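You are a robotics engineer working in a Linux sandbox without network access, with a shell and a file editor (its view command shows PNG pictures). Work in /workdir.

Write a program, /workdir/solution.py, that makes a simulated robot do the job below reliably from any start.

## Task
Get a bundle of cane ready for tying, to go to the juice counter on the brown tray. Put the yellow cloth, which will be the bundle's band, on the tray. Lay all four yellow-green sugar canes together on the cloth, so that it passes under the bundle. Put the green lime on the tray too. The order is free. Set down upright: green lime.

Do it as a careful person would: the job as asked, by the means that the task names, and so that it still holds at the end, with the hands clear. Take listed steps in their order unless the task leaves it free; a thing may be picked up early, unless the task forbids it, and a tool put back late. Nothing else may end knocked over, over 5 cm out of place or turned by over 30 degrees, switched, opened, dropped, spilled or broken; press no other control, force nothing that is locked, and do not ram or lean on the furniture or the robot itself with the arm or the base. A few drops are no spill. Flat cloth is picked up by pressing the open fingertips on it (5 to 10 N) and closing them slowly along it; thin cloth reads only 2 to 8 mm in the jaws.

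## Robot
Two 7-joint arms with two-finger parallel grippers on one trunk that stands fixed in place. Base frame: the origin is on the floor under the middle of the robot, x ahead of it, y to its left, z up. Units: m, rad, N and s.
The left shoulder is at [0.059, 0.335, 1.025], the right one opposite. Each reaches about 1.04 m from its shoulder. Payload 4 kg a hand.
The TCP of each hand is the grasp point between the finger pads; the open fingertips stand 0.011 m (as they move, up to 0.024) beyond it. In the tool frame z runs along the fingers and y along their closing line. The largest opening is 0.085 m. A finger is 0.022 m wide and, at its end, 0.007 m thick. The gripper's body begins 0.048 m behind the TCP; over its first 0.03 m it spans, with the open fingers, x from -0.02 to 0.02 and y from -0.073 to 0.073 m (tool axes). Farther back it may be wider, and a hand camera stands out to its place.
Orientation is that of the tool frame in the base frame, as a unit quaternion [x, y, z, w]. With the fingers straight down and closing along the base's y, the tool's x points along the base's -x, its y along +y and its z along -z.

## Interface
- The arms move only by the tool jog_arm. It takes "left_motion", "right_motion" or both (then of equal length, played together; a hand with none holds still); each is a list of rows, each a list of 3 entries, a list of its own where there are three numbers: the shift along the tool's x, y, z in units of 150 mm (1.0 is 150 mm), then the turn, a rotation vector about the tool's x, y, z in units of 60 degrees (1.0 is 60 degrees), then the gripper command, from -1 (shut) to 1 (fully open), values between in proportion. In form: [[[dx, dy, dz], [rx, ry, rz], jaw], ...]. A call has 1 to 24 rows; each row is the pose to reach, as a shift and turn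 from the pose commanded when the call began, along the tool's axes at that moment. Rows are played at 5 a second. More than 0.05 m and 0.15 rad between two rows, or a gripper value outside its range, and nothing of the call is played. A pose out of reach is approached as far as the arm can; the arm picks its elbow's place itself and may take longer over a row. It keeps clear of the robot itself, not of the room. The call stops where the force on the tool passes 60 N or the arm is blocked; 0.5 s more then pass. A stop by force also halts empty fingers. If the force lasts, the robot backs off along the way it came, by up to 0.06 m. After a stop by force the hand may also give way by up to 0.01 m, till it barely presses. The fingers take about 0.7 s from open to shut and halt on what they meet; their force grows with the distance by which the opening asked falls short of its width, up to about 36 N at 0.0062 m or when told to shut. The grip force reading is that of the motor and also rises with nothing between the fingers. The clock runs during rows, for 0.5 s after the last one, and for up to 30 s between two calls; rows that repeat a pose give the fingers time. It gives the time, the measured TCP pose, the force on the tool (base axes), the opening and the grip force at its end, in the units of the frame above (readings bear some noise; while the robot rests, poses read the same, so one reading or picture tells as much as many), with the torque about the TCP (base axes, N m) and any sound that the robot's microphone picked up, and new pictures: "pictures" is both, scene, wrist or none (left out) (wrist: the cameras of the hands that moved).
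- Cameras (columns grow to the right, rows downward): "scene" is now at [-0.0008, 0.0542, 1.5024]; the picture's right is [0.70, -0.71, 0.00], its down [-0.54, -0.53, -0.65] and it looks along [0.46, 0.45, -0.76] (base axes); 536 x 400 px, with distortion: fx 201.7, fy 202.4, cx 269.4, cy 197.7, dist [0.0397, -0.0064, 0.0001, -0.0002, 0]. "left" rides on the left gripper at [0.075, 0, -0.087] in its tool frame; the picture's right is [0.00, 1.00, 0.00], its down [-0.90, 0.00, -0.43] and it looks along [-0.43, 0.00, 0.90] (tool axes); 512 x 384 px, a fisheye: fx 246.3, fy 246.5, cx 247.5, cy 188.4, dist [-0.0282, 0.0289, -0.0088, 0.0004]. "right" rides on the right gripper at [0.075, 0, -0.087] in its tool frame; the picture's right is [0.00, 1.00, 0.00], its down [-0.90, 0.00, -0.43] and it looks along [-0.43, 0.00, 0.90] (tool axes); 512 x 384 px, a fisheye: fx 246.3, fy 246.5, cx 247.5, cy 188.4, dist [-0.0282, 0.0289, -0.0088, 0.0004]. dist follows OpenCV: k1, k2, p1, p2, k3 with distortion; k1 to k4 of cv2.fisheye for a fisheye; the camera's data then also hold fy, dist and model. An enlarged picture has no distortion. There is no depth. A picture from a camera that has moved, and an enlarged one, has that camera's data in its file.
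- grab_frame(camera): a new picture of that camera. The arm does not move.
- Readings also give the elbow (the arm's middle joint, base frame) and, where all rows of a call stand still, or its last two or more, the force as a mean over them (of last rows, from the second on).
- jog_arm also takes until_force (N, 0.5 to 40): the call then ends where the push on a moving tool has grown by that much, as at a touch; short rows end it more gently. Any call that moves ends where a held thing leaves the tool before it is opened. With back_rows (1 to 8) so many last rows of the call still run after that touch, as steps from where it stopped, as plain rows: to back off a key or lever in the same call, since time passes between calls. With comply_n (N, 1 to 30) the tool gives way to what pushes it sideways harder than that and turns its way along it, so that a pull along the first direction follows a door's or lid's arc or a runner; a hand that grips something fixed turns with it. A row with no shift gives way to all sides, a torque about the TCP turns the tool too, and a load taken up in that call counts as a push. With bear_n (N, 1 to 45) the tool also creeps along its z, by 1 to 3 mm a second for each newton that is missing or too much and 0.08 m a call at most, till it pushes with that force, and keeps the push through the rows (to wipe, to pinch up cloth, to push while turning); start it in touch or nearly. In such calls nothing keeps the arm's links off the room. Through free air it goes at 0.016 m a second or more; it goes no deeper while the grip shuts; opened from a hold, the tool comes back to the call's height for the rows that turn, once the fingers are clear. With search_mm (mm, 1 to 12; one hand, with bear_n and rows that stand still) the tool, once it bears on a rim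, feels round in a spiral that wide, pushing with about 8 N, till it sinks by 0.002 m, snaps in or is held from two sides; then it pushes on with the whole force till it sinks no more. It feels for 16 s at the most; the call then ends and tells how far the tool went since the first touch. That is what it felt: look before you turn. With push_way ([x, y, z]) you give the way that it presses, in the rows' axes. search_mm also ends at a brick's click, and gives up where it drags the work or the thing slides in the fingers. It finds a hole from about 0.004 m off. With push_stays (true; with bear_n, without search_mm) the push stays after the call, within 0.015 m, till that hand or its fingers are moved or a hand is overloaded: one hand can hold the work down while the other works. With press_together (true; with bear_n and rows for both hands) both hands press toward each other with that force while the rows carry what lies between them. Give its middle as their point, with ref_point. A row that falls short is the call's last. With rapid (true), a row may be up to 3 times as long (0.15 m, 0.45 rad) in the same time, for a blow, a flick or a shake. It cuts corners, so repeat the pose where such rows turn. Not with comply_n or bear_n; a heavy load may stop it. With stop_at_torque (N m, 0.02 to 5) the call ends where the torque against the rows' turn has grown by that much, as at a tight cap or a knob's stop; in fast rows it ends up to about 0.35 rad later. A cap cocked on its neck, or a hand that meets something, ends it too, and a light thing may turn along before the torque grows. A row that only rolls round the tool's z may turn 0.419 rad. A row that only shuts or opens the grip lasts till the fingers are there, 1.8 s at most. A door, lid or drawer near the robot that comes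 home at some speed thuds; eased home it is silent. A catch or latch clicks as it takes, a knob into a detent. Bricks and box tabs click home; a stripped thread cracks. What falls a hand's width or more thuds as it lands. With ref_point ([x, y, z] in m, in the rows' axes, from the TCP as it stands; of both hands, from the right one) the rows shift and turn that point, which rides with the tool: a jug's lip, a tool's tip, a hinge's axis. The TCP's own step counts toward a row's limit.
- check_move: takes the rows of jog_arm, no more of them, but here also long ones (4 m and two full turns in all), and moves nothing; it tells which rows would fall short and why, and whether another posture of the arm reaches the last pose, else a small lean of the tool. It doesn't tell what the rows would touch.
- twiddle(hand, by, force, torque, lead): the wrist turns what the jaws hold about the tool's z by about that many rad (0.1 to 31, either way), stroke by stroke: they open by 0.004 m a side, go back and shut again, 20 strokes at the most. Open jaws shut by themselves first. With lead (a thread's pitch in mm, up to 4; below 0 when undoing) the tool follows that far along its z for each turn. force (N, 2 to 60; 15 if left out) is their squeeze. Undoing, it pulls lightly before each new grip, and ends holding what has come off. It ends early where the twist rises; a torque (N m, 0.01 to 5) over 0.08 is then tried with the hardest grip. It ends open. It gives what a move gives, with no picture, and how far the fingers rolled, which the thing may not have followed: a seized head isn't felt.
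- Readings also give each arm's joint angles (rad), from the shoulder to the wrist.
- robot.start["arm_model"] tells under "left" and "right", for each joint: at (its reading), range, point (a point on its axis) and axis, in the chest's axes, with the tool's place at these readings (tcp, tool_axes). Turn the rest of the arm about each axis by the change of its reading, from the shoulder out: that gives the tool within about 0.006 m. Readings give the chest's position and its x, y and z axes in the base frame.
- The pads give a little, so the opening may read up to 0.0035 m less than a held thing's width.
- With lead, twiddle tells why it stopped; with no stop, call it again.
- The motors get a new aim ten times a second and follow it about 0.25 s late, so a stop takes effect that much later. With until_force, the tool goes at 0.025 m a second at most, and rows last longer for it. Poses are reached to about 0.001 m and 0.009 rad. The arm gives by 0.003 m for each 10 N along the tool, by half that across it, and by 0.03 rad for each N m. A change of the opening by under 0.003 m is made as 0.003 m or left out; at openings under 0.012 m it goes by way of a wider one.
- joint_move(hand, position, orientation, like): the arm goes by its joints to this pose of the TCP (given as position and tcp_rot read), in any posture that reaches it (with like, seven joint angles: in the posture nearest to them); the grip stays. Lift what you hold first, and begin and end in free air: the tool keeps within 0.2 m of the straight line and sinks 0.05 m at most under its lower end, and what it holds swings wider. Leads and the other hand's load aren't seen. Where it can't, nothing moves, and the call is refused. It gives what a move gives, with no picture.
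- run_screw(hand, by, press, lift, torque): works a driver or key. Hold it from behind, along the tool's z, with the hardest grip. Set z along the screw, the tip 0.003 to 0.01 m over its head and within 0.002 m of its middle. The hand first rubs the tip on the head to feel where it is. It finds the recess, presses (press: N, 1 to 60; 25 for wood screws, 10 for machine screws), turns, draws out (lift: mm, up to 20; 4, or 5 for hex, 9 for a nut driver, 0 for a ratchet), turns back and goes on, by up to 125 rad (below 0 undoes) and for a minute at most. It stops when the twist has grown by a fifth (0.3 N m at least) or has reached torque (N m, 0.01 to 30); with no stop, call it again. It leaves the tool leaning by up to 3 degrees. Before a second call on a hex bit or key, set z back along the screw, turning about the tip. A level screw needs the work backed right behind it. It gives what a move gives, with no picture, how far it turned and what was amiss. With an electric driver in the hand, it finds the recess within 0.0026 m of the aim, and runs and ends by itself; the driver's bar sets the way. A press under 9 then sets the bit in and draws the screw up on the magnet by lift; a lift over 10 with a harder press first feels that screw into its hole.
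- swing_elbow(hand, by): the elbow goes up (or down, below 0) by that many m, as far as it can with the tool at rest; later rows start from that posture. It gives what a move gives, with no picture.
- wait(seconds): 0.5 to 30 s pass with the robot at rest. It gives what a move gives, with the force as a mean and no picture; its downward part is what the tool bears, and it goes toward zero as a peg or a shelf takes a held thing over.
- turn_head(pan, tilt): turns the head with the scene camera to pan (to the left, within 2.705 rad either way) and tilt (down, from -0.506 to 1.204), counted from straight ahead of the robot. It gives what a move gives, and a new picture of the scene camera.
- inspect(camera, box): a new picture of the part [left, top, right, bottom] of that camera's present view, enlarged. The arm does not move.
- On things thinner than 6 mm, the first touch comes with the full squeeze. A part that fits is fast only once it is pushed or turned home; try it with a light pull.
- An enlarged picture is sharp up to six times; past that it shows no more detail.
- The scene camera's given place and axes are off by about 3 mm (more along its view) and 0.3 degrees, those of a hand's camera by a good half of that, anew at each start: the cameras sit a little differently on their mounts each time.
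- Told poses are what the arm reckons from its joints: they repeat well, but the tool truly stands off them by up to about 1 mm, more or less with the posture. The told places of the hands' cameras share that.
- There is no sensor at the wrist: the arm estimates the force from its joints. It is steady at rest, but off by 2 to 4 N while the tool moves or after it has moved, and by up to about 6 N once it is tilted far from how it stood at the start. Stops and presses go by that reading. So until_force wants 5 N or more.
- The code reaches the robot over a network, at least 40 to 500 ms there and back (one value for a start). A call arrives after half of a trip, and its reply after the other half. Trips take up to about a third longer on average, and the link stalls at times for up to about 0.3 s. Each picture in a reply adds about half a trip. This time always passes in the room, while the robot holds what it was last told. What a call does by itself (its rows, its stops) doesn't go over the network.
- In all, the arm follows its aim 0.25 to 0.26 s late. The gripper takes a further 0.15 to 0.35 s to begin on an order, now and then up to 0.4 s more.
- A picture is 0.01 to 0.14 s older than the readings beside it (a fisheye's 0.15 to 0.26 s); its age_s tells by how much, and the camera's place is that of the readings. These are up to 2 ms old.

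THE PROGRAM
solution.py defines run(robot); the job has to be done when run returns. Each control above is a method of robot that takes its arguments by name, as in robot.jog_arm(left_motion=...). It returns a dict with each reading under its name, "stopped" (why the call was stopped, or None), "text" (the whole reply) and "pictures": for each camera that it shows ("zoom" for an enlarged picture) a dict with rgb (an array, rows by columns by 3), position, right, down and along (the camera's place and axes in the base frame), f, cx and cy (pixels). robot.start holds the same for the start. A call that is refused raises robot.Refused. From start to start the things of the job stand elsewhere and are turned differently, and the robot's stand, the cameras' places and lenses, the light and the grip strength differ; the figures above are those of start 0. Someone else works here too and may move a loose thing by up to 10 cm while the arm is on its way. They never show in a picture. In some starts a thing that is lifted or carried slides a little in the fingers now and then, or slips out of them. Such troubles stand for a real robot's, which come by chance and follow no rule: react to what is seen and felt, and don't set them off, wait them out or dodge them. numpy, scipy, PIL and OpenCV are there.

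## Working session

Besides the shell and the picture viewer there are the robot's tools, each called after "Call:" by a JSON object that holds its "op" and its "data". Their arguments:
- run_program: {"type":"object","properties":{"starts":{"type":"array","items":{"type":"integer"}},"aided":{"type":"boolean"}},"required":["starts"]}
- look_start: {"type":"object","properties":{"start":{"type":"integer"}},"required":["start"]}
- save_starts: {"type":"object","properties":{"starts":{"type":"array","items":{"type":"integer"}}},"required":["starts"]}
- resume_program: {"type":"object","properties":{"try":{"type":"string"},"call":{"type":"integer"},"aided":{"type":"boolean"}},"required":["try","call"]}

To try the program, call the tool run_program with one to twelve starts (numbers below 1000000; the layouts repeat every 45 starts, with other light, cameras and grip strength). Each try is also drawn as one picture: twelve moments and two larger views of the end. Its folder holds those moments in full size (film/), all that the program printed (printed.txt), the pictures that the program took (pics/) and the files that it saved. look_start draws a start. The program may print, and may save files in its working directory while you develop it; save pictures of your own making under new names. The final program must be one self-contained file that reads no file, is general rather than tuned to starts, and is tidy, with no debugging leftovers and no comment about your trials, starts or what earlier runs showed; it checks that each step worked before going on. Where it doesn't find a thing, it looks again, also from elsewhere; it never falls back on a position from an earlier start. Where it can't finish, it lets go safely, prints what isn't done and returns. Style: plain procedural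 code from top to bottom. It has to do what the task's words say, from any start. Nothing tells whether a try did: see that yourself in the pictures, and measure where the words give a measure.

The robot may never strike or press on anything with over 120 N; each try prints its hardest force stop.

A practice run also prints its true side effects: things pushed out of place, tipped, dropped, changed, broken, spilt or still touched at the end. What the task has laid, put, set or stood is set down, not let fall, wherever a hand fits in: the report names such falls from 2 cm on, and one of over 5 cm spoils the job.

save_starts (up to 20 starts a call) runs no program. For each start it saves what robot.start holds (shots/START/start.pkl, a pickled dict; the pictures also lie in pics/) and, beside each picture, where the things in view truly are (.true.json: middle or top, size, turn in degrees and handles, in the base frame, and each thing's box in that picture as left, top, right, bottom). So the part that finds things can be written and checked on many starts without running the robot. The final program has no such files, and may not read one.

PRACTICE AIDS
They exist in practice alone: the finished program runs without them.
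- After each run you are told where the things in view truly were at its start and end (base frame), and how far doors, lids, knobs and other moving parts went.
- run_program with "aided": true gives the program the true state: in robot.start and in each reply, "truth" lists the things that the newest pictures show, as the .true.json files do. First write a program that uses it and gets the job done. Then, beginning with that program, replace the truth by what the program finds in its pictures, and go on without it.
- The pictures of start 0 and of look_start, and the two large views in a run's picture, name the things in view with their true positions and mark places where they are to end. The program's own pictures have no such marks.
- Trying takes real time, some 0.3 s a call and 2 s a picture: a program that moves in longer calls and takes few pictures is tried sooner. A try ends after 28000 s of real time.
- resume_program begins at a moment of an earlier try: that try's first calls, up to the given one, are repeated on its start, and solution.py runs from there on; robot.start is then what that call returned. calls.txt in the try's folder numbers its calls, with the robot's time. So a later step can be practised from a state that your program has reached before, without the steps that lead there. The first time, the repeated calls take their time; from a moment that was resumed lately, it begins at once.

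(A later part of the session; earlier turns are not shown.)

```bash
cd /workdir && ls && ls runs | tail -20 && wc -l src/*.py && cat src/1_head.py
```

```text
dev
pics
runs
shots
solution.py
src
src_009
start0
002_start1
004_start3
005_start3
006_start3
007_start4
007_start6
007_start9
008_start0
008_start15
008_start28
008_start3
008_start4
008_start8
009_start0
009_start2
009_start20
009_start4
010_start4
  331 src/1_head.py
  309 src/2_see.py
  589 src/3_job.py
 1229 total
"""Get a bundle of cane ready for tying.

The cloth is drawn onto the tray by one corner and squared up, the lime is set down beside it, and
the four canes are laid across the cloth and pushed together. What the hand at the tray cannot reach
is first brought nearer by the other hand. The tray is looked at after every step, and what is seen
there decides the next one.

Lengths are in m and angles in rad, in the base frame. A thing is a dict with its "kind", its middle
"at" and its "yaw", the direction of its first size. A waypoint is (position, rotation, opening).
"""
from itertools import permutations

import cv2
import numpy as np
from scipy.ndimage import gaussian_filter1d
from scipy.optimize import least_squares
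from scipy.spatial.transform import Rotation

UP = np.array([0.0, 0.0, 1.0])

# The things
COUNTER = 0.90
TRAY_FLOOR = COUNTER + 0.004
TRAY_RIM = COUNTER + 0.018
RIM_WIDTH = 0.0205
CLOTH_THICKNESS = 0.0015
CANE_RADIUS = 0.0145
LIME_RADIUS = 0.026
CANES = 4
HALF_SIZE = {"tray": (0.2065, 0.1565), "cloth": (0.11, 0.11), "cane": (0.13, CANE_RADIUS),
             "lime": (LIME_RADIUS, LIME_RADIUS), "bottle": (0.03, 0.055),
             "nozzle": (0.022, 0.011), "spout": (0.11, 0.011), "dispenser": (0.06, 0.085), "wall": (0.05, 2.0)}
HEIGHTS = {"cane": (0, 0.92), "bottle": (0, 1.17), "nozzle": (1.09, 1.2), "spout": (1.145, 1.3),
           "dispenser": (1.26, 1.5), "wall": (0, 2.0)}

# The dispenser on the wall, whose spout juts out low over the counter
BUTTON_HEIGHT = 1.345
SIGN_ABOVE_BUTTON = 0.076
BEHIND_BUTTON = {"nozzle": -0.14, "spout": -0.02, "dispenser": 0.055, "wall": 0.16}

# The robot
SIDE = {"left": 1, "right": -1}
OTHER = {"left": "right", "right": "left"}
WRIST_TO_TCP = 0.309
WRIST_REACH = (0.27, 0.71)
LEAST_TILT, MOST_TILT = 0.15, 1.15
FULL_OPENING = 0.085
HALF_FINGER = 0.011
FINGER_THICKNESS = 0.007
CAMERA_AT = np.array([0.075, 0.0, -0.087])
CAMERA_ALONG = np.array([-0.43, 0.0, 0.90])
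HAND_BALLS = np.array([  # x, y, z in the tool frame and radius: fingers, knuckles, cameras, body, wrist
    (0, -0.035, 0.005, 0.012), (0, 0.035, 0.005, 0.012), (0, -0.052, -0.04, 0.018), (0, 0.052, -0.04, 0.018),
    (0, -0.052, -0.08, 0.018), (0, 0.052, -0.08, 0.018), (0.083, 0, -0.101, 0.019), (0.06, -0.03, -0.155, 0.019),
    (0.06, 0, -0.155, 0.019), (0.06, 0.03, -0.155, 0.019), (-0.036, 0, -0.104, 0.024), (0, 0, -0.125, 0.04),
    (0, 0, -0.17, 0.04), (0, 0, -0.215, 0.04), (0, 0, -0.26, 0.046), (0, 0, -0.31, 0.06)])

# The handling
TRAVEL_HEIGHT = COUNTER + 0.1
CARRY_LIFT = 0.046
SAFE_GAP = 0.025
GRIP_TILT = 0.3
SLOT_PITCH = 0.042  # a cane and room for a finger
PINCH_INSET = 0.04
PINCH_LIFT = 0.06
CORNER_DEPTHS = (0.01, 0.04)

state = {}


class Trouble(Exception):
    """A step went wrong: the hands let go and the counter is looked at anew."""


# ---------------------------------------------------------------- geometry

def unit(heading):
    return np.array([np.cos(heading), np.sin(heading), 0.0])


def heading_of(vector):
    return float(np.arctan2(vector[1], vector[0]))


def wrap(angle, period=2 * np.pi):
    return (angle + period / 2) % period - period / 2


def at_height(point, z):
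    return np.array([point[0], point[1], z])


def apart(a, b):
    return float(np.hypot(a[0] - b[0], a[1] - b[1]))


def local(points, origin, heading):
    """Offsets of points from the origin: along the heading, and to its left."""
    offset = np.asarray(points)[..., :2] - origin[:2]
    return offset @ unit(heading)[:2], offset @ unit(heading + np.pi / 2)[:2]


def box_distance(points, thing):
    """Distance of points from a thing's outline seen from above; below 0 inside."""
    along, across = local(points, thing["at"], thing["yaw"])
    half = HALF_SIZE[thing["kind"]]
    dx, dy = np.abs(along) - half[0], np.abs(across) - half[1]
    return np.hypot(np.maximum(dx, 0), np.maximum(dy, 0)) + np.minimum(np.maximum(dx, dy), 0)


def gap(thing, other):
    """Free space between a cane or the lime and another thing."""
    length, radius = HALF_SIZE[thing["kind"]]
    axis = thing["at"] + np.linspace(-1, 1, 25)[:, None] * (length - radius) * unit(thing["yaw"])
    return box_distance(axis, other).min() - radius


def on_tray(point, margin=0.0):
    return state["tray"] is not None and box_distance(point, state["tray"]) < -margin


def support_height(point):
    return TRAY_FLOOR if on_tray(point) else COUNTER


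# ---------------------------------------------------------------- moving

def pose(hand):
    reading = state["reading"]
    return np.array(reading[hand + "_position"]), Rotation.from_quat(reading[hand + "_tcp_rot"]).as_matrix()


def opening_of(hand):
    return state["reading"][hand + "_opening"]


def holds(hand):
    """Whether something keeps the jaws wider than they were told."""
    asked = state["jaw"][hand]
    return opening_of(hand) > asked + (0.004 if asked else 0.0003)


def radial(hand, point):
    return heading_of(point - state["shoulder"][hand])


def tool_frame(heading, tilt):
    """Fingers down, leaning forward along the heading and closing across it; the camera is on top."""
    return Rotation.from_euler("ZY", [heading, -tilt]).as_matrix() @ np.diag([1.0, -1.0, -1.0])


def fingertip_reach(opening):
    """How far the fingertips stand beyond the TCP."""
    return float(np.interp(opening, [0, 0.03, 0.05, 0.07, 0.085], [0.0237, 0.023, 0.0205, 0.016, 0.011]))


def tips_at(point, rotation, opening):
    """Waypoint with the lowest edge of the fingertips at the point."""
    drop = HALF_FINGER * abs(rotation[2, 0]) + (opening / 2 + FINGER_THICKNESS) * abs(rotation[2, 1])
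    return point - fingertip_reach(opening) * rotation[:, 2] + drop * UP, rotation, opening


def raised(waypoint, height):
    return waypoint[0] + height * UP, waypoint[1], waypoint[2]


def here(hand):
    return (*pose(hand), state["jaw"][hand])


def reaches(hand, position, rotation):
    wrist = position - WRIST_TO_TCP * rotation[:, 2]
    return WRIST_REACH[0] < np.linalg.norm(wrist - state["shoulder"][hand]) < WRIST_REACH[1]


def least_tilt(hand, point, heading, lowest=LEAST_TILT):
    """The least tilt at which the fingers get to the point and a little above it; inf if none will do."""
    for tilt in np.arange(lowest, MOST_TILT, 0.02):
        rotation = tool_frame(heading, tilt)
        if reaches(hand, point + 0.05 * UP - 0.015 * rotation[:, 2], rotation):
            return tilt
    return np.inf


def looking_at(hand, target, heading, lowest, distance):
    """Waypoint with the target in the middle of the hand's picture."""
    for tilt in np.arange(lowest, MOST_TILT + 0.15, 0.03):
        rotation = tool_frame(heading, tilt)
        position = target - rotation @ (distance * CAMERA_ALONG + CAMERA_AT)
        if reaches(hand, position, rotation):
            break
    return position, rotation, FULL_OPENING


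def standby(hand):
    """Waypoint out of the head's view of the counter, and far from the wall."""
    position = state["shoulder"][hand] + 0.42 * unit(state["ahead"] + 0.45 * SIDE[hand])
    return at_height(position, COUNTER + 0.21), tool_frame(state["ahead"], LEAST_TILT), FULL_OPENING


def ball_centres(waypoint):
    return waypoint[0] + HAND_BALLS[:, :3] @ waypoint[1].T


def clearances(path, things):
    """Free space between the hand and the things, every centimetre along a path."""
    centres = np.concatenate([np.linspace(ball_centres(a), ball_centres(b), int(np.linalg.norm(b[0] - a[0]) / 0.01) + 2)
                              for a, b in zip(path, path[1:])])
    gaps = np.ones(len(centres))
    for thing in things:
        low, high = HEIGHTS[thing["kind"]]
        level, upright = box_distance(centres, thing), np.maximum(low - centres[..., 2], centres[..., 2] - high)
        outside = np.hypot(np.maximum(level, 0), np.maximum(upright, 0)) + np.minimum(np.maximum(level, upright), 0)
        gaps = np.minimum(gaps, (outside - HAND_BALLS[:, 3]).min(axis=1))
    return gaps


def tall_things():
    return state["fixtures"] + ([state["bottle"]] if state["bottle"] else [])


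def drawn_forward(points):
    """The shift, straight away from the wall, that brings the points in front of the spout."""
    if not state["fixtures"]:
        return np.zeros(3)
    nozzle = state["fixtures"][0]
    return -max(0, np.max(local(points, nozzle["at"], nozzle["yaw"])[0]) + 0.07) * unit(nozzle["yaw"])


def ways_out(waypoint, height):
    """Ways up to that height: straight up, up and then away from the wall, or away and then up."""
    position, rotation, opening = waypoint
    up, away = max(0, height - position[2]) * UP, drawn_forward(ball_centres(waypoint))
    clear = np.minimum(up, 0.01)
    return [[(position + shift, rotation, opening) for shift in shifts]
            for shifts in ((0, up), (0, up, up + away), (0, clear, clear + away, up + away))]


def way_to(hand, waypoint, height=TRAVEL_HEIGHT):
    """Path to a waypoint over the low things and round the tall ones."""
    def cost(path):
        gaps = clearances(path, tall_things())
        return np.maximum(0, SAFE_GAP + 0.01 - gaps).sum() + 1e-4 * len(gaps)

    path = min((out + back[::-1] for out in ways_out(here(hand), height) for back in ways_out(waypoint, height)),
               key=cost)
    return [b for a, b in zip(path, path[1:-1]) if np.linalg.norm(b[0] - a[0]) > 0.003] + [waypoint]


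def rows_along(hand, path, step):
    """The path cut into short rows; the tool rolls the way that suits its last joint."""
    position, rotation = pose(hand)
    joint = state["reading"][hand + "_joint angles"][6]
    rows = []
    for goal, goal_rotation, opening in path:
        turn = Rotation.from_matrix(rotation.T @ goal_rotation)
        roll = min(2 * np.arctan2(*turn.as_quat()[2:]) + 2 * np.pi * np.arange(-1, 2),
                   key=lambda angle: abs(joint + SIDE[hand] * angle) + 0.5 * abs(angle))
        swing = (turn * Rotation.from_rotvec([0, 0, -roll])).as_rotvec()
        count = int(max(np.linalg.norm(goal - position) / step, np.hypot(np.linalg.norm(swing), roll) / 0.14)) + 1
        for share in np.arange(1, count + 1) / count:
            part = Rotation.from_rotvec(share * swing) * Rotation.from_rotvec([0, 0, share * roll])
            rows.append((position + share * (goal - position), rotation @ part.as_matrix(), opening))
        position, rotation, joint = goal, goal_rotation, joint + SIDE[hand] * roll
    return rows


def jog_row(base, row):
    return [(base[1].T @ (row[0] - base[0]) / 0.15).tolist(),
            (Rotation.from_matrix(base[1].T @ row[1]).as_rotvec() / np.radians(60)).tolist(),
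            float(np.clip(2 * row[2] / FULL_OPENING - 1, -1, 1))]


def move(robot, paths, step=0.045, pictures="none", miss=0.03, **guard):
    """Take each hand in paths through its waypoints. Only a guarded move may end early."""
    rows = {hand: rows_along(hand, path, step) for hand, path in paths.items()}
    count = max(map(len, rows.values())) + (0 if guard else 2)
    rows = {hand: rows[hand] + rows[hand][-1:] * (count - len(rows[hand])) for hand in rows}
    base = {hand: pose(hand) for hand in rows}
    for first in range(0, count, 24):
        last = min(first + 24, count)
        motions = {hand + "_motion": [jog_row(base[hand], row) for row in rows[hand][first:last]] for hand in rows}
        reply = state["reading"] = robot.jog_arm(**motions, pictures=pictures if last == count else "none", **guard)
        base = {hand: rows[hand][last - 1] for hand in rows}
        state["jaw"].update({hand: base[hand][2] for hand in rows})
        if reply["stopped"] and guard:
            return
        if reply["stopped"]:
            raise Trouble(reply["stopped"])
    for hand in rows:
        if not guard and np.linalg.norm(pose(hand)[0] - base[hand][0]) > miss:
            raise Trouble(f"the {hand} hand fell short")


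def untwist(robot, hand):
    """Bring an arm back to its plain posture, elbow up, if its joints have wound away from that."""
    def plain(position, rotation):
        return [-SIDE[hand] * radial(hand, position - WRIST_TO_TCP * rotation[:, 2]), 0.5, 0, 1.4, 0, 1.0, 0]

    joints = np.array(state["reading"][hand + "_joint angles"])
    if joints[5] > 0.25 and np.abs(joints - plain(*pose(hand)))[[0, 2, 4]].max() < 1.0:
        return
    position, rotation, _ = standby(hand)
    move(robot, {hand: way_to(hand, standby(hand))}, miss=np.inf)
    try:
        state["reading"] = robot.joint_move(hand=hand, position=position.tolist(), like=plain(position, rotation),
                                            orientation=Rotation.from_matrix(rotation).as_quat().tolist())
    except robot.Refused as refusal:
        print(f"the {hand} arm keeps its posture: {refusal}")


def set_jaws(robot, hand, opening):
    """Open or shut the jaws on the spot, and give them time to get there."""
    row = (*pose(hand), opening)
    state["reading"] = robot.jog_arm(**{hand + "_motion": [jog_row(row, row)]}, pictures="none")
    state["jaw"][hand] = opening


def feel_to(robot, hand, waypoint, slack):
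    """Go on gently until the tool touches, and return how far short of the waypoint that was.

    The force reading wanders, so a touch more than slack before it is tried once more, a little harder.
    """
    for force in (5, 8):
        move(robot, {hand: [waypoint]}, step=0.005, until_force=force)
        short = np.linalg.norm(pose(hand)[0] - waypoint[0])
        if short < slack:
            break
    return short
```

```bash
cd /workdir && cat src/2_see.py
```

```text
# ---------------------------------------------------------------- seeing

def project(picture, points):
    """Columns and rows at which points appear in a picture."""
    offset = np.asarray(points, float) - picture["position"]
    x, y, z = offset @ picture["right"], offset @ picture["down"], offset @ picture["along"]
    k, sideways = picture["dist"], np.hypot(x, y) + 1e-12
    if picture["model"] == "fisheye":
        r = np.minimum(np.arctan2(sideways, z), 1.5)
        r = r * np.polyval([k[3], k[2], k[1], k[0], 1], r ** 2)
    else:
        r = np.tan(np.minimum(np.arctan2(sideways, z), 1.1))
        r = np.where(r < 1.9, r * np.polyval([k[4], k[1], k[0], 1], r ** 2), 9)
    return picture["f"] * r * x / sideways + picture["cx"], picture["fy"] * r * y / sideways + picture["cy"]


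def chroma(rgb):
    """Log ratios of red and of blue to green, which hardly change with the brightness."""
    logs = np.log(rgb + 6)
    return logs[..., 0] - logs[..., 1], logs[..., 2] - logs[..., 1]


def colour_cast(rgb, earlier):
    """Chroma of a picture's greys, sought near the camera's earlier one if there is any."""
    red, blue = chroma(rgb)
    usable = (rgb[..., 1] > 40) & (rgb.max(axis=2) < 240)
    cast = np.zeros(2) if earlier is None else earlier
    for radius in (0.3, 0.15, 0.08) if earlier is None else (0.07,):
        grey = usable & (np.hypot(red - cast[0], blue - cast[1]) < radius)
        if grey.sum() > 3000:
            cast = np.array([np.median(red[grey]), np.median(blue[grey])])
    return cast


def gripper_mask(picture, hand):
    """The pixels of a hand's picture that its gripper covers or that lie outside the lens's circle."""
    position, rotation = pose(hand)
    inner, tip = opening_of(hand) / 2, fingertip_reach(opening_of(hand))
    half = np.array([(0.035, 0, -0.061), (0.035, min(0.01, 0.4 * inner), -0.061),
                     (-0.011, inner - 0.003, tip - 0.045), (-0.011, inner, tip), (0.009, inner, tip - 0.002),
                     (0.009, inner + 0.008, tip - 0.002), (0.011, inner + 0.011, tip - 0.018),
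                     (0.013, inner + 0.012, tip - 0.039), (0.013, inner + 0.03, tip - 0.044),
                     (0.013, 0.06 + 0.4 * inner, -0.066), (0.013, 0.08, -0.1), (0.04, 0, -0.11)])
    outline = np.vstack([np.linspace(a, b, 6) for a, b in zip(half, half[1:])])
    outline = np.vstack([outline, outline[::-1] * [1, -1, 1]])
    mask = np.ones(picture["rgb"].shape[:2], np.uint8)
    cv2.circle(mask, (int(picture["cx"]), int(picture["cy"])), int(1.05 * picture["f"]), 0, -1)
    pixels = np.column_stack(project(picture, position + outline @ rotation.T))
    cv2.fillPoly(mask, [np.round(pixels).astype(np.int32)], 1)
    return cv2.dilate(mask, np.ones((7, 7), np.uint8))


def arms_mask(picture):
    """The pixels of the head's picture that the arms cover."""
    mask = np.zeros(picture["rgb"].shape[:2], np.uint8)
    for hand in SIDE:
        position, rotation = pose(hand)
        joints = [state["shoulder"][hand], np.array(state["reading"][hand + "_elbow"]),
                  position - WRIST_TO_TCP * rotation[:, 2], position - 0.04 * rotation[:, 2]]
        for point in np.vstack([np.linspace(a, b, 12) for a, b in zip(joints, joints[1:])]):
            column, row = project(picture, point)
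            depth = max(0.15, (point - picture["position"]) @ picture["along"])
            cv2.circle(mask, (int(column), int(row)), int(0.06 * picture["f"] / depth), 1, -1)
    return mask


def latest_picture(camera):
    """That camera's picture in the last reading, made ready for top_view."""
    picture = dict(state["reading"]["pictures"][camera])
    picture["smooth"] = cv2.GaussianBlur(picture["rgb"].astype(np.float32), (0, 0), 0.6)
    picture["cast"] = state["cast"][camera] = colour_cast(picture["smooth"], state["cast"].get(camera))
    picture["hidden"] = arms_mask(picture) if camera == "scene" else gripper_mask(picture, camera)
    return picture


def colours_at(picture, points):
    """Masks of the colours that the picture shows in the directions of a grid of points."""
    columns, rows = (pixels.astype(np.float32) for pixels in project(picture, points))
    rgb = cv2.remap(picture["smooth"], columns, rows, cv2.INTER_LINEAR)
    known = cv2.remap(1 - picture["hidden"], columns, rows, cv2.INTER_NEAREST) > 0
    red, blue = chroma(rgb)
    red, yellow = red - picture["cast"][0], picture["cast"][1] - blue
    cloth = (yellow > 0.45) & (red > 0.09 - 0.3 * (yellow - 0.55)) & (red > -0.08) & (red < 0.3 * yellow)
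    colours = {
        "cloth": cloth,
        "cane": (yellow > 0.27) & (yellow < 1.0) & (np.abs(red) < 0.1) & (red < 0.17 * yellow) & ~cloth,
        "lime": (yellow > 0.3) & (red < -0.22 * yellow) & (red > -0.9 * yellow),
        "tray": (red > 0.17) & (yellow > 0.15 * red) & (yellow < 1.15 * red),
        "deep brown": (red - 0.6 * yellow > 0.18) & (yellow > 0.3 * red) & (red < 0.6),
        "teal": (red < -0.3) & (yellow < -0.5 * red),
        "dark green": (red < -0.2) & (yellow > -0.2 * red) & (yellow < -red),
    }
    view = {kind: mask & known & (rgb.max(axis=2) > 14) for kind, mask in colours.items()}
    return dict(view, points=points, known=known, brightness=np.log(rgb.mean(axis=2) + 6), eye=picture["position"])


def top_view(picture, centre, reach, cell):
    """The level plane through centre as the picture shows it, sorted by colour."""
    steps = np.arange(-reach, reach, cell)
    x, y = np.meshgrid(centre[0] + steps, centre[1] + steps)
    return dict(colours_at(picture, np.dstack([x, y, np.full_like(x, centre[2])])), cell=cell)


def disc(diameter, cell):
    size = max(3, int(round(diameter / cell)) | 1)
    return cv2.getStructuringElement(cv2.MORPH_ELLIPSE, (size, size))


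def cleaned(view, kind):
    """A colour's mask without specks, thin fringes and pinholes."""
    mask = cv2.morphologyEx(view[kind].astype(np.uint8), cv2.MORPH_CLOSE, disc(0.004, view["cell"]))
    width = 0.005 if kind in ("tray", "teal") else 0.011
    return cv2.morphologyEx(mask, cv2.MORPH_OPEN, disc(width, view["cell"])) > 0


def shape_points(kind):
    """Points, about a thing's middle, whose hull is its shape."""
    length, width = HALF_SIZE[kind]
    turn = np.linspace(0, 2 * np.pi, 24, endpoint=False) + 0.01
    cos, sin = np.cos(turn), np.sin(turn)
    if kind == "lime":
        return length * np.array([(c * np.cos(up), s * np.cos(up), np.sin(up))
                                  for up in np.linspace(-1.4, 1.4, 13) for c, s in zip(cos, sin)])
    if kind == "cane":
        return np.array([(end, width * c, width * s) for end in (-length, length) for c, s in zip(cos, sin)])
    corner = 0.03 if kind == "tray" else 0.0
    return np.column_stack([np.sign(cos) * (length - corner) + corner * cos,
                            np.sign(sin) * (width - corner) + corner * sin, 0 * turn])


def outside_silhouette(points, shape, place, z, eye):
    """Distance of points on the plane z from the silhouette that a shape at (x, y, yaw) casts on it."""
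    cos, sin = np.cos(place[2]), np.sin(place[2])
    body = shape @ np.array([[cos, sin, 0], [-sin, cos, 0], [0, 0, 1]]) + [place[0], place[1], z]
    flat = eye[:2] + (body[:, :2] - eye[:2]) * ((z - eye[2]) / (body[:, 2:] - eye[2]))
    hull = flat[cv2.convexHull((flat - place[:2]).astype(np.float32), returnPoints=False)[:, 0]]
    sides = np.roll(hull, -1, axis=0) - hull
    normals = sides[:, ::-1] * [1, -1] / (np.linalg.norm(sides, axis=1, keepdims=True) + 1e-12)
    return (points[..., :2] @ normals.T - np.sum(normals * hull, axis=1)).max(axis=-1)


def best_match(view, kind, mask, cover):
    """Rough (x, y, yaw) at which the thing's box best fills the mask, and the share that it fills."""
    length, width = HALF_SIZE[kind]
    stride = max(1, int(round((0.004 if kind == "cane" else 0.009) / view["cell"])))
    cell = stride * view["cell"]
    margin = int(0.08 / view["cell"])
    crop = (slice(max(0, rows.min() - margin), rows.max() + margin, stride),
            slice(max(0, columns.min() - margin), columns.max() + margin, stride))
    hit = mask[crop].astype(np.float32)
    gain = hit - (view["known"] & (mask == 0) & ~cover)[crop]
    steps = np.arange(-int(np.hypot(length, width) / cell) - 3, int(np.hypot(length, width) / cell) + 4) * cell
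    grid = np.dstack(np.meshgrid(steps, steps))
    best = (-np.inf, None)
    for yaw in np.arange(0, np.pi / 2 if length == width else np.pi, 0.06):
        distance = box_distance(grid, {"kind": kind, "at": np.zeros(3), "yaw": yaw})
        inside = np.clip(0.5 - distance / cell, 0, 1).astype(np.float32)
        fringe = ((distance > cell) & (distance < 3 * cell)).astype(np.float32)
        score = (cv2.filter2D(gain, -1, inside, borderType=cv2.BORDER_CONSTANT)
                 - 0.4 * cv2.filter2D(hit, -1, fringe, borderType=cv2.BORDER_CONSTANT)) / inside.sum()
        peak = np.unravel_index(score.argmax(), score.shape)
        if score[peak] > best[0]:
            best = (score[peak], np.array([*view["points"][crop][peak][:2], yaw]))
    return best[1], best[0]


def fit_outline(view, kind, mask, cover, place):
    """The thing whose silhouette follows the mask's free edges, starting from a rough (x, y, yaw)."""
    z, shape, square = view["points"][0, 0, 2], shape_points(kind), np.ones((3, 3), np.uint8)
    free = view["known"] & ~mask & ~cover
    edge = ((mask & (cv2.dilate(free.astype(np.uint8), square) > 0))
            | (free & (cv2.dilate(mask.astype(np.uint8), square) > 0)))
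    points = view["points"][edge]
    for band in (0.02, 0.008):
        near = points[np.abs(outside_silhouette(points, shape, place, z, view["eye"])) < band]
        if len(near) < 12:
            return None
        near, start = near[::len(near) // 700 + 1], place
        place = start + least_squares(
            lambda step: np.r_[outside_silhouette(near, shape, start + step, z, view["eye"]), 0.05 * step],
            np.zeros(3), loss="soft_l1", f_scale=band / 5, x_scale=[1, 1, 8], max_nfev=20).x
    thing = {"kind": kind, "at": at_height(place, z), "yaw": place[2]}
    around = box_distance(view["points"], thing) < 0.05
    distance = np.full(mask.shape, 1.0)
    distance[around] = outside_silhouette(view["points"][around], shape, place, z, view["eye"])
    inside, fringe = distance < 0, (distance > 0.005) & (distance < 0.013)
    thing["shown"] = (inside & mask).sum() / max(1, inside.sum())
    thing["missing"] = (inside & free).sum() / max(1, inside.sum())
    thing["spill"] = (fringe & mask).sum() / max(1, fringe.sum())
    thing["cells"] = distance < 0.001
    return thing


def find_tray(picture, near, reach):
    view = top_view(picture, at_height(near, TRAY_RIM - 0.002), reach + 0.27, 0.002 + reach / 250)
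    mask = cleaned(view, "tray")
    if mask.sum() * view["cell"] ** 2 < 0.015:
        return None
    load = cleaned(view, "cloth") | cleaned(view, "cane") | cleaned(view, "lime")
    cover = cv2.dilate(load.astype(np.uint8), disc(0.015, view["cell"])) > 0
    weights = mask * np.where(view["deep brown"], 1.0, 0.25)  # reflections in the counter are paler
    tray = fit_outline(view, "tray", mask, cover, best_match(view, "tray", weights, cover)[0])
    return tray if tray and tray["shown"] > 0.15 and tray["missing"] < 0.3 and tray["spill"] < 0.4 else None


def find_cloth(picture, near, reach):
    """The cloth, with the "outline", "middle" and "area" (1 when open) of what shows of it."""
    view = top_view(picture, at_height(near, support_height(near) + CLOTH_THICKNESS), reach + 0.18,
                    0.002 + reach / 250)
    mask = cleaned(view, "cloth")
    if mask.sum() * view["cell"] ** 2 < 0.004:
        return None
    cover = cv2.dilate(cleaned(view, "cane").astype(np.uint8), disc(0.012, view["cell"])) > 0
    cloth = fit_outline(view, "cloth", mask, cover, best_match(view, "cloth", mask, cover)[0])
    if cloth is None or cloth["shown"] < 0.08:
        return None
    labels = cv2.connectedComponents(mask.astype(np.uint8))[1]
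    points = view["points"][np.isin(labels, np.unique(labels[mask & cloth["cells"]]))]
    cloth["outline"] = cv2.convexHull(points[:, :2].astype(np.float32))[:, 0].astype(float)
    cloth["middle"] = points.mean(axis=0)
    cloth["area"] = len(points) * view["cell"] ** 2 / (2 * HALF_SIZE["cloth"][0]) ** 2
    return cloth


def settled(thing, eye):
    """A cane or the lime, moved along the line of sight until it rests on what is under it."""
    z = support_height(thing["at"]) + HALF_SIZE[thing["kind"]][1]
    return dict(thing, at=eye + (thing["at"] - eye) * (z - eye[2]) / (thing["at"][2] - eye[2]))


def find_canes(picture, near, reach):
    view = top_view(picture, at_height(near, support_height(near) + CANE_RADIUS), reach + 0.16,
                    0.0015 + reach / 300)
    mask, cover = cleaned(view, "cane"), np.zeros_like(view["known"])
    canes = []
    for _ in range(CANES + 2):
        if mask.sum() * view["cell"] ** 2 < 0.002:
            break
        place, share = best_match(view, "cane", mask, cover)
        cane = fit_outline(view, "cane", mask, cover, place) if share > 0.2 else None
        if cane is None:
            break
        mask = cv2.morphologyEx((mask & ~cane["cells"]).astype(np.uint8), cv2.MORPH_OPEN,
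                                disc(0.011, view["cell"])) > 0
        if cane["shown"] > 0.35 and cane["missing"] < 0.3:
            canes.append(settled(cane, view["eye"]))
    return canes


def find_lime(picture, near, reach):
    view = top_view(picture, at_height(near, support_height(near) + LIME_RADIUS), reach + 0.06,
                    0.001 + reach / 300)
    count, labels, stats, _ = cv2.connectedComponentsWithStats(cleaned(view, "lime").astype(np.uint8))
    limes = []
    for label in range(1, count):
        if not 0.0007 < stats[label, cv2.CC_STAT_AREA] * view["cell"] ** 2 < 0.007:
            continue
        blob = np.zeros(labels.shape, np.uint8)
        cv2.fillConvexPoly(blob, cv2.convexHull(cv2.findNonZero((labels == label).astype(np.uint8))), 1)
        place = np.array([*view["points"][blob > 0].mean(axis=0)[:2], 0.0])
        lime = fit_outline(view, "lime", blob > 0, np.zeros_like(view["known"]), place)
        if lime and lime["shown"] > 0.4 and lime["missing"] < 0.3 and lime["spill"] < 0.1:
            limes.append(settled(lime, view["eye"]))
    return min(limes, key=lambda lime: lime["missing"] + lime["spill"], default=None)


def find_bottle(picture, near, reach):
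    """The spray bottle, from the lower edge of its teal label."""
    view = top_view(picture, at_height(near, COUNTER + 0.012), reach, 0.003)
    points = view["points"][cleaned(view, "teal")]
    if len(points) < 150:
        return None
    distance = np.linalg.norm(points - view["eye"], axis=1)
    front = points[distance < np.percentile(distance, 1) + 0.025].mean(axis=0)
    foot = at_height(front + 0.008 * unit(heading_of(front - view["eye"])), COUNTER)
    return {"kind": "bottle", "at": foot, "yaw": state["fixtures"][0]["yaw"] if state["fixtures"] else state["ahead"]}


def square_to_wall(picture, heading):
    """The direction, nearest to the heading, that most of the room's level edges share or cross."""
    view = top_view(picture, at_height(0.7 * unit(state["ahead"]), COUNTER), 0.55, 0.004)
    dy, dx = np.gradient(cv2.GaussianBlur(view["brightness"], (0, 0), 2.0))
    weights = np.minimum(np.hypot(dx, dy), 0.05) * cv2.erode(view["known"].astype(np.uint8), disc(0.06, 0.004))
    votes, angles = np.histogram(np.arctan2(dy, dx) % (np.pi / 2), 180, (0, np.pi / 2), weights=weights)
    return heading + wrap(angles[gaussian_filter1d(votes, 4, mode="wrap").argmax()] - heading, np.pi / 2)


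def find_fixtures(picture):
    """The dispenser's parts and the wall. The spacing of its green button and sign tells the distance."""
    cell = 0.002
    headings, slopes = np.meshgrid(state["ahead"] + np.arange(-1.1, 1.1, cell), np.arange(-0.35, 0.05, cell))
    view = colours_at(picture, picture["position"] + np.dstack([np.cos(headings), np.sin(headings), slopes]))
    mask = cv2.morphologyEx(view["dark green"].astype(np.uint8), cv2.MORPH_CLOSE, disc(0.014, cell))
    blobs = []
    for contour in cv2.findContours(mask, cv2.RETR_EXTERNAL, cv2.CHAIN_APPROX_SIMPLE)[0]:
        moments = cv2.moments(cv2.convexHull(contour))
        if moments["m00"] > 100:
            blobs.append((headings[0, 0] + cell * moments["m10"] / moments["m00"],
                          slopes[0, 0] + cell * moments["m01"] / moments["m00"], moments["m00"] * cell ** 2))
    for (heading, slope, area), (sign_heading, sign_slope, sign_area) in permutations(blobs, 2):
        distance = SIGN_ABOVE_BUTTON / max(sign_slope - slope, 1e-3)
        button = picture["position"] + distance * (unit(heading) + slope * UP)
        if abs(sign_heading - heading) < 0.02 and abs(button[2] - BUTTON_HEIGHT) < 0.03 and 4 < sign_area / area < 9:
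            yaw = square_to_wall(picture, heading)
            return [{"kind": kind, "at": button + depth * unit(yaw), "yaw": yaw} for kind, depth in BEHIND_BUTTON.items()]
    return []
```

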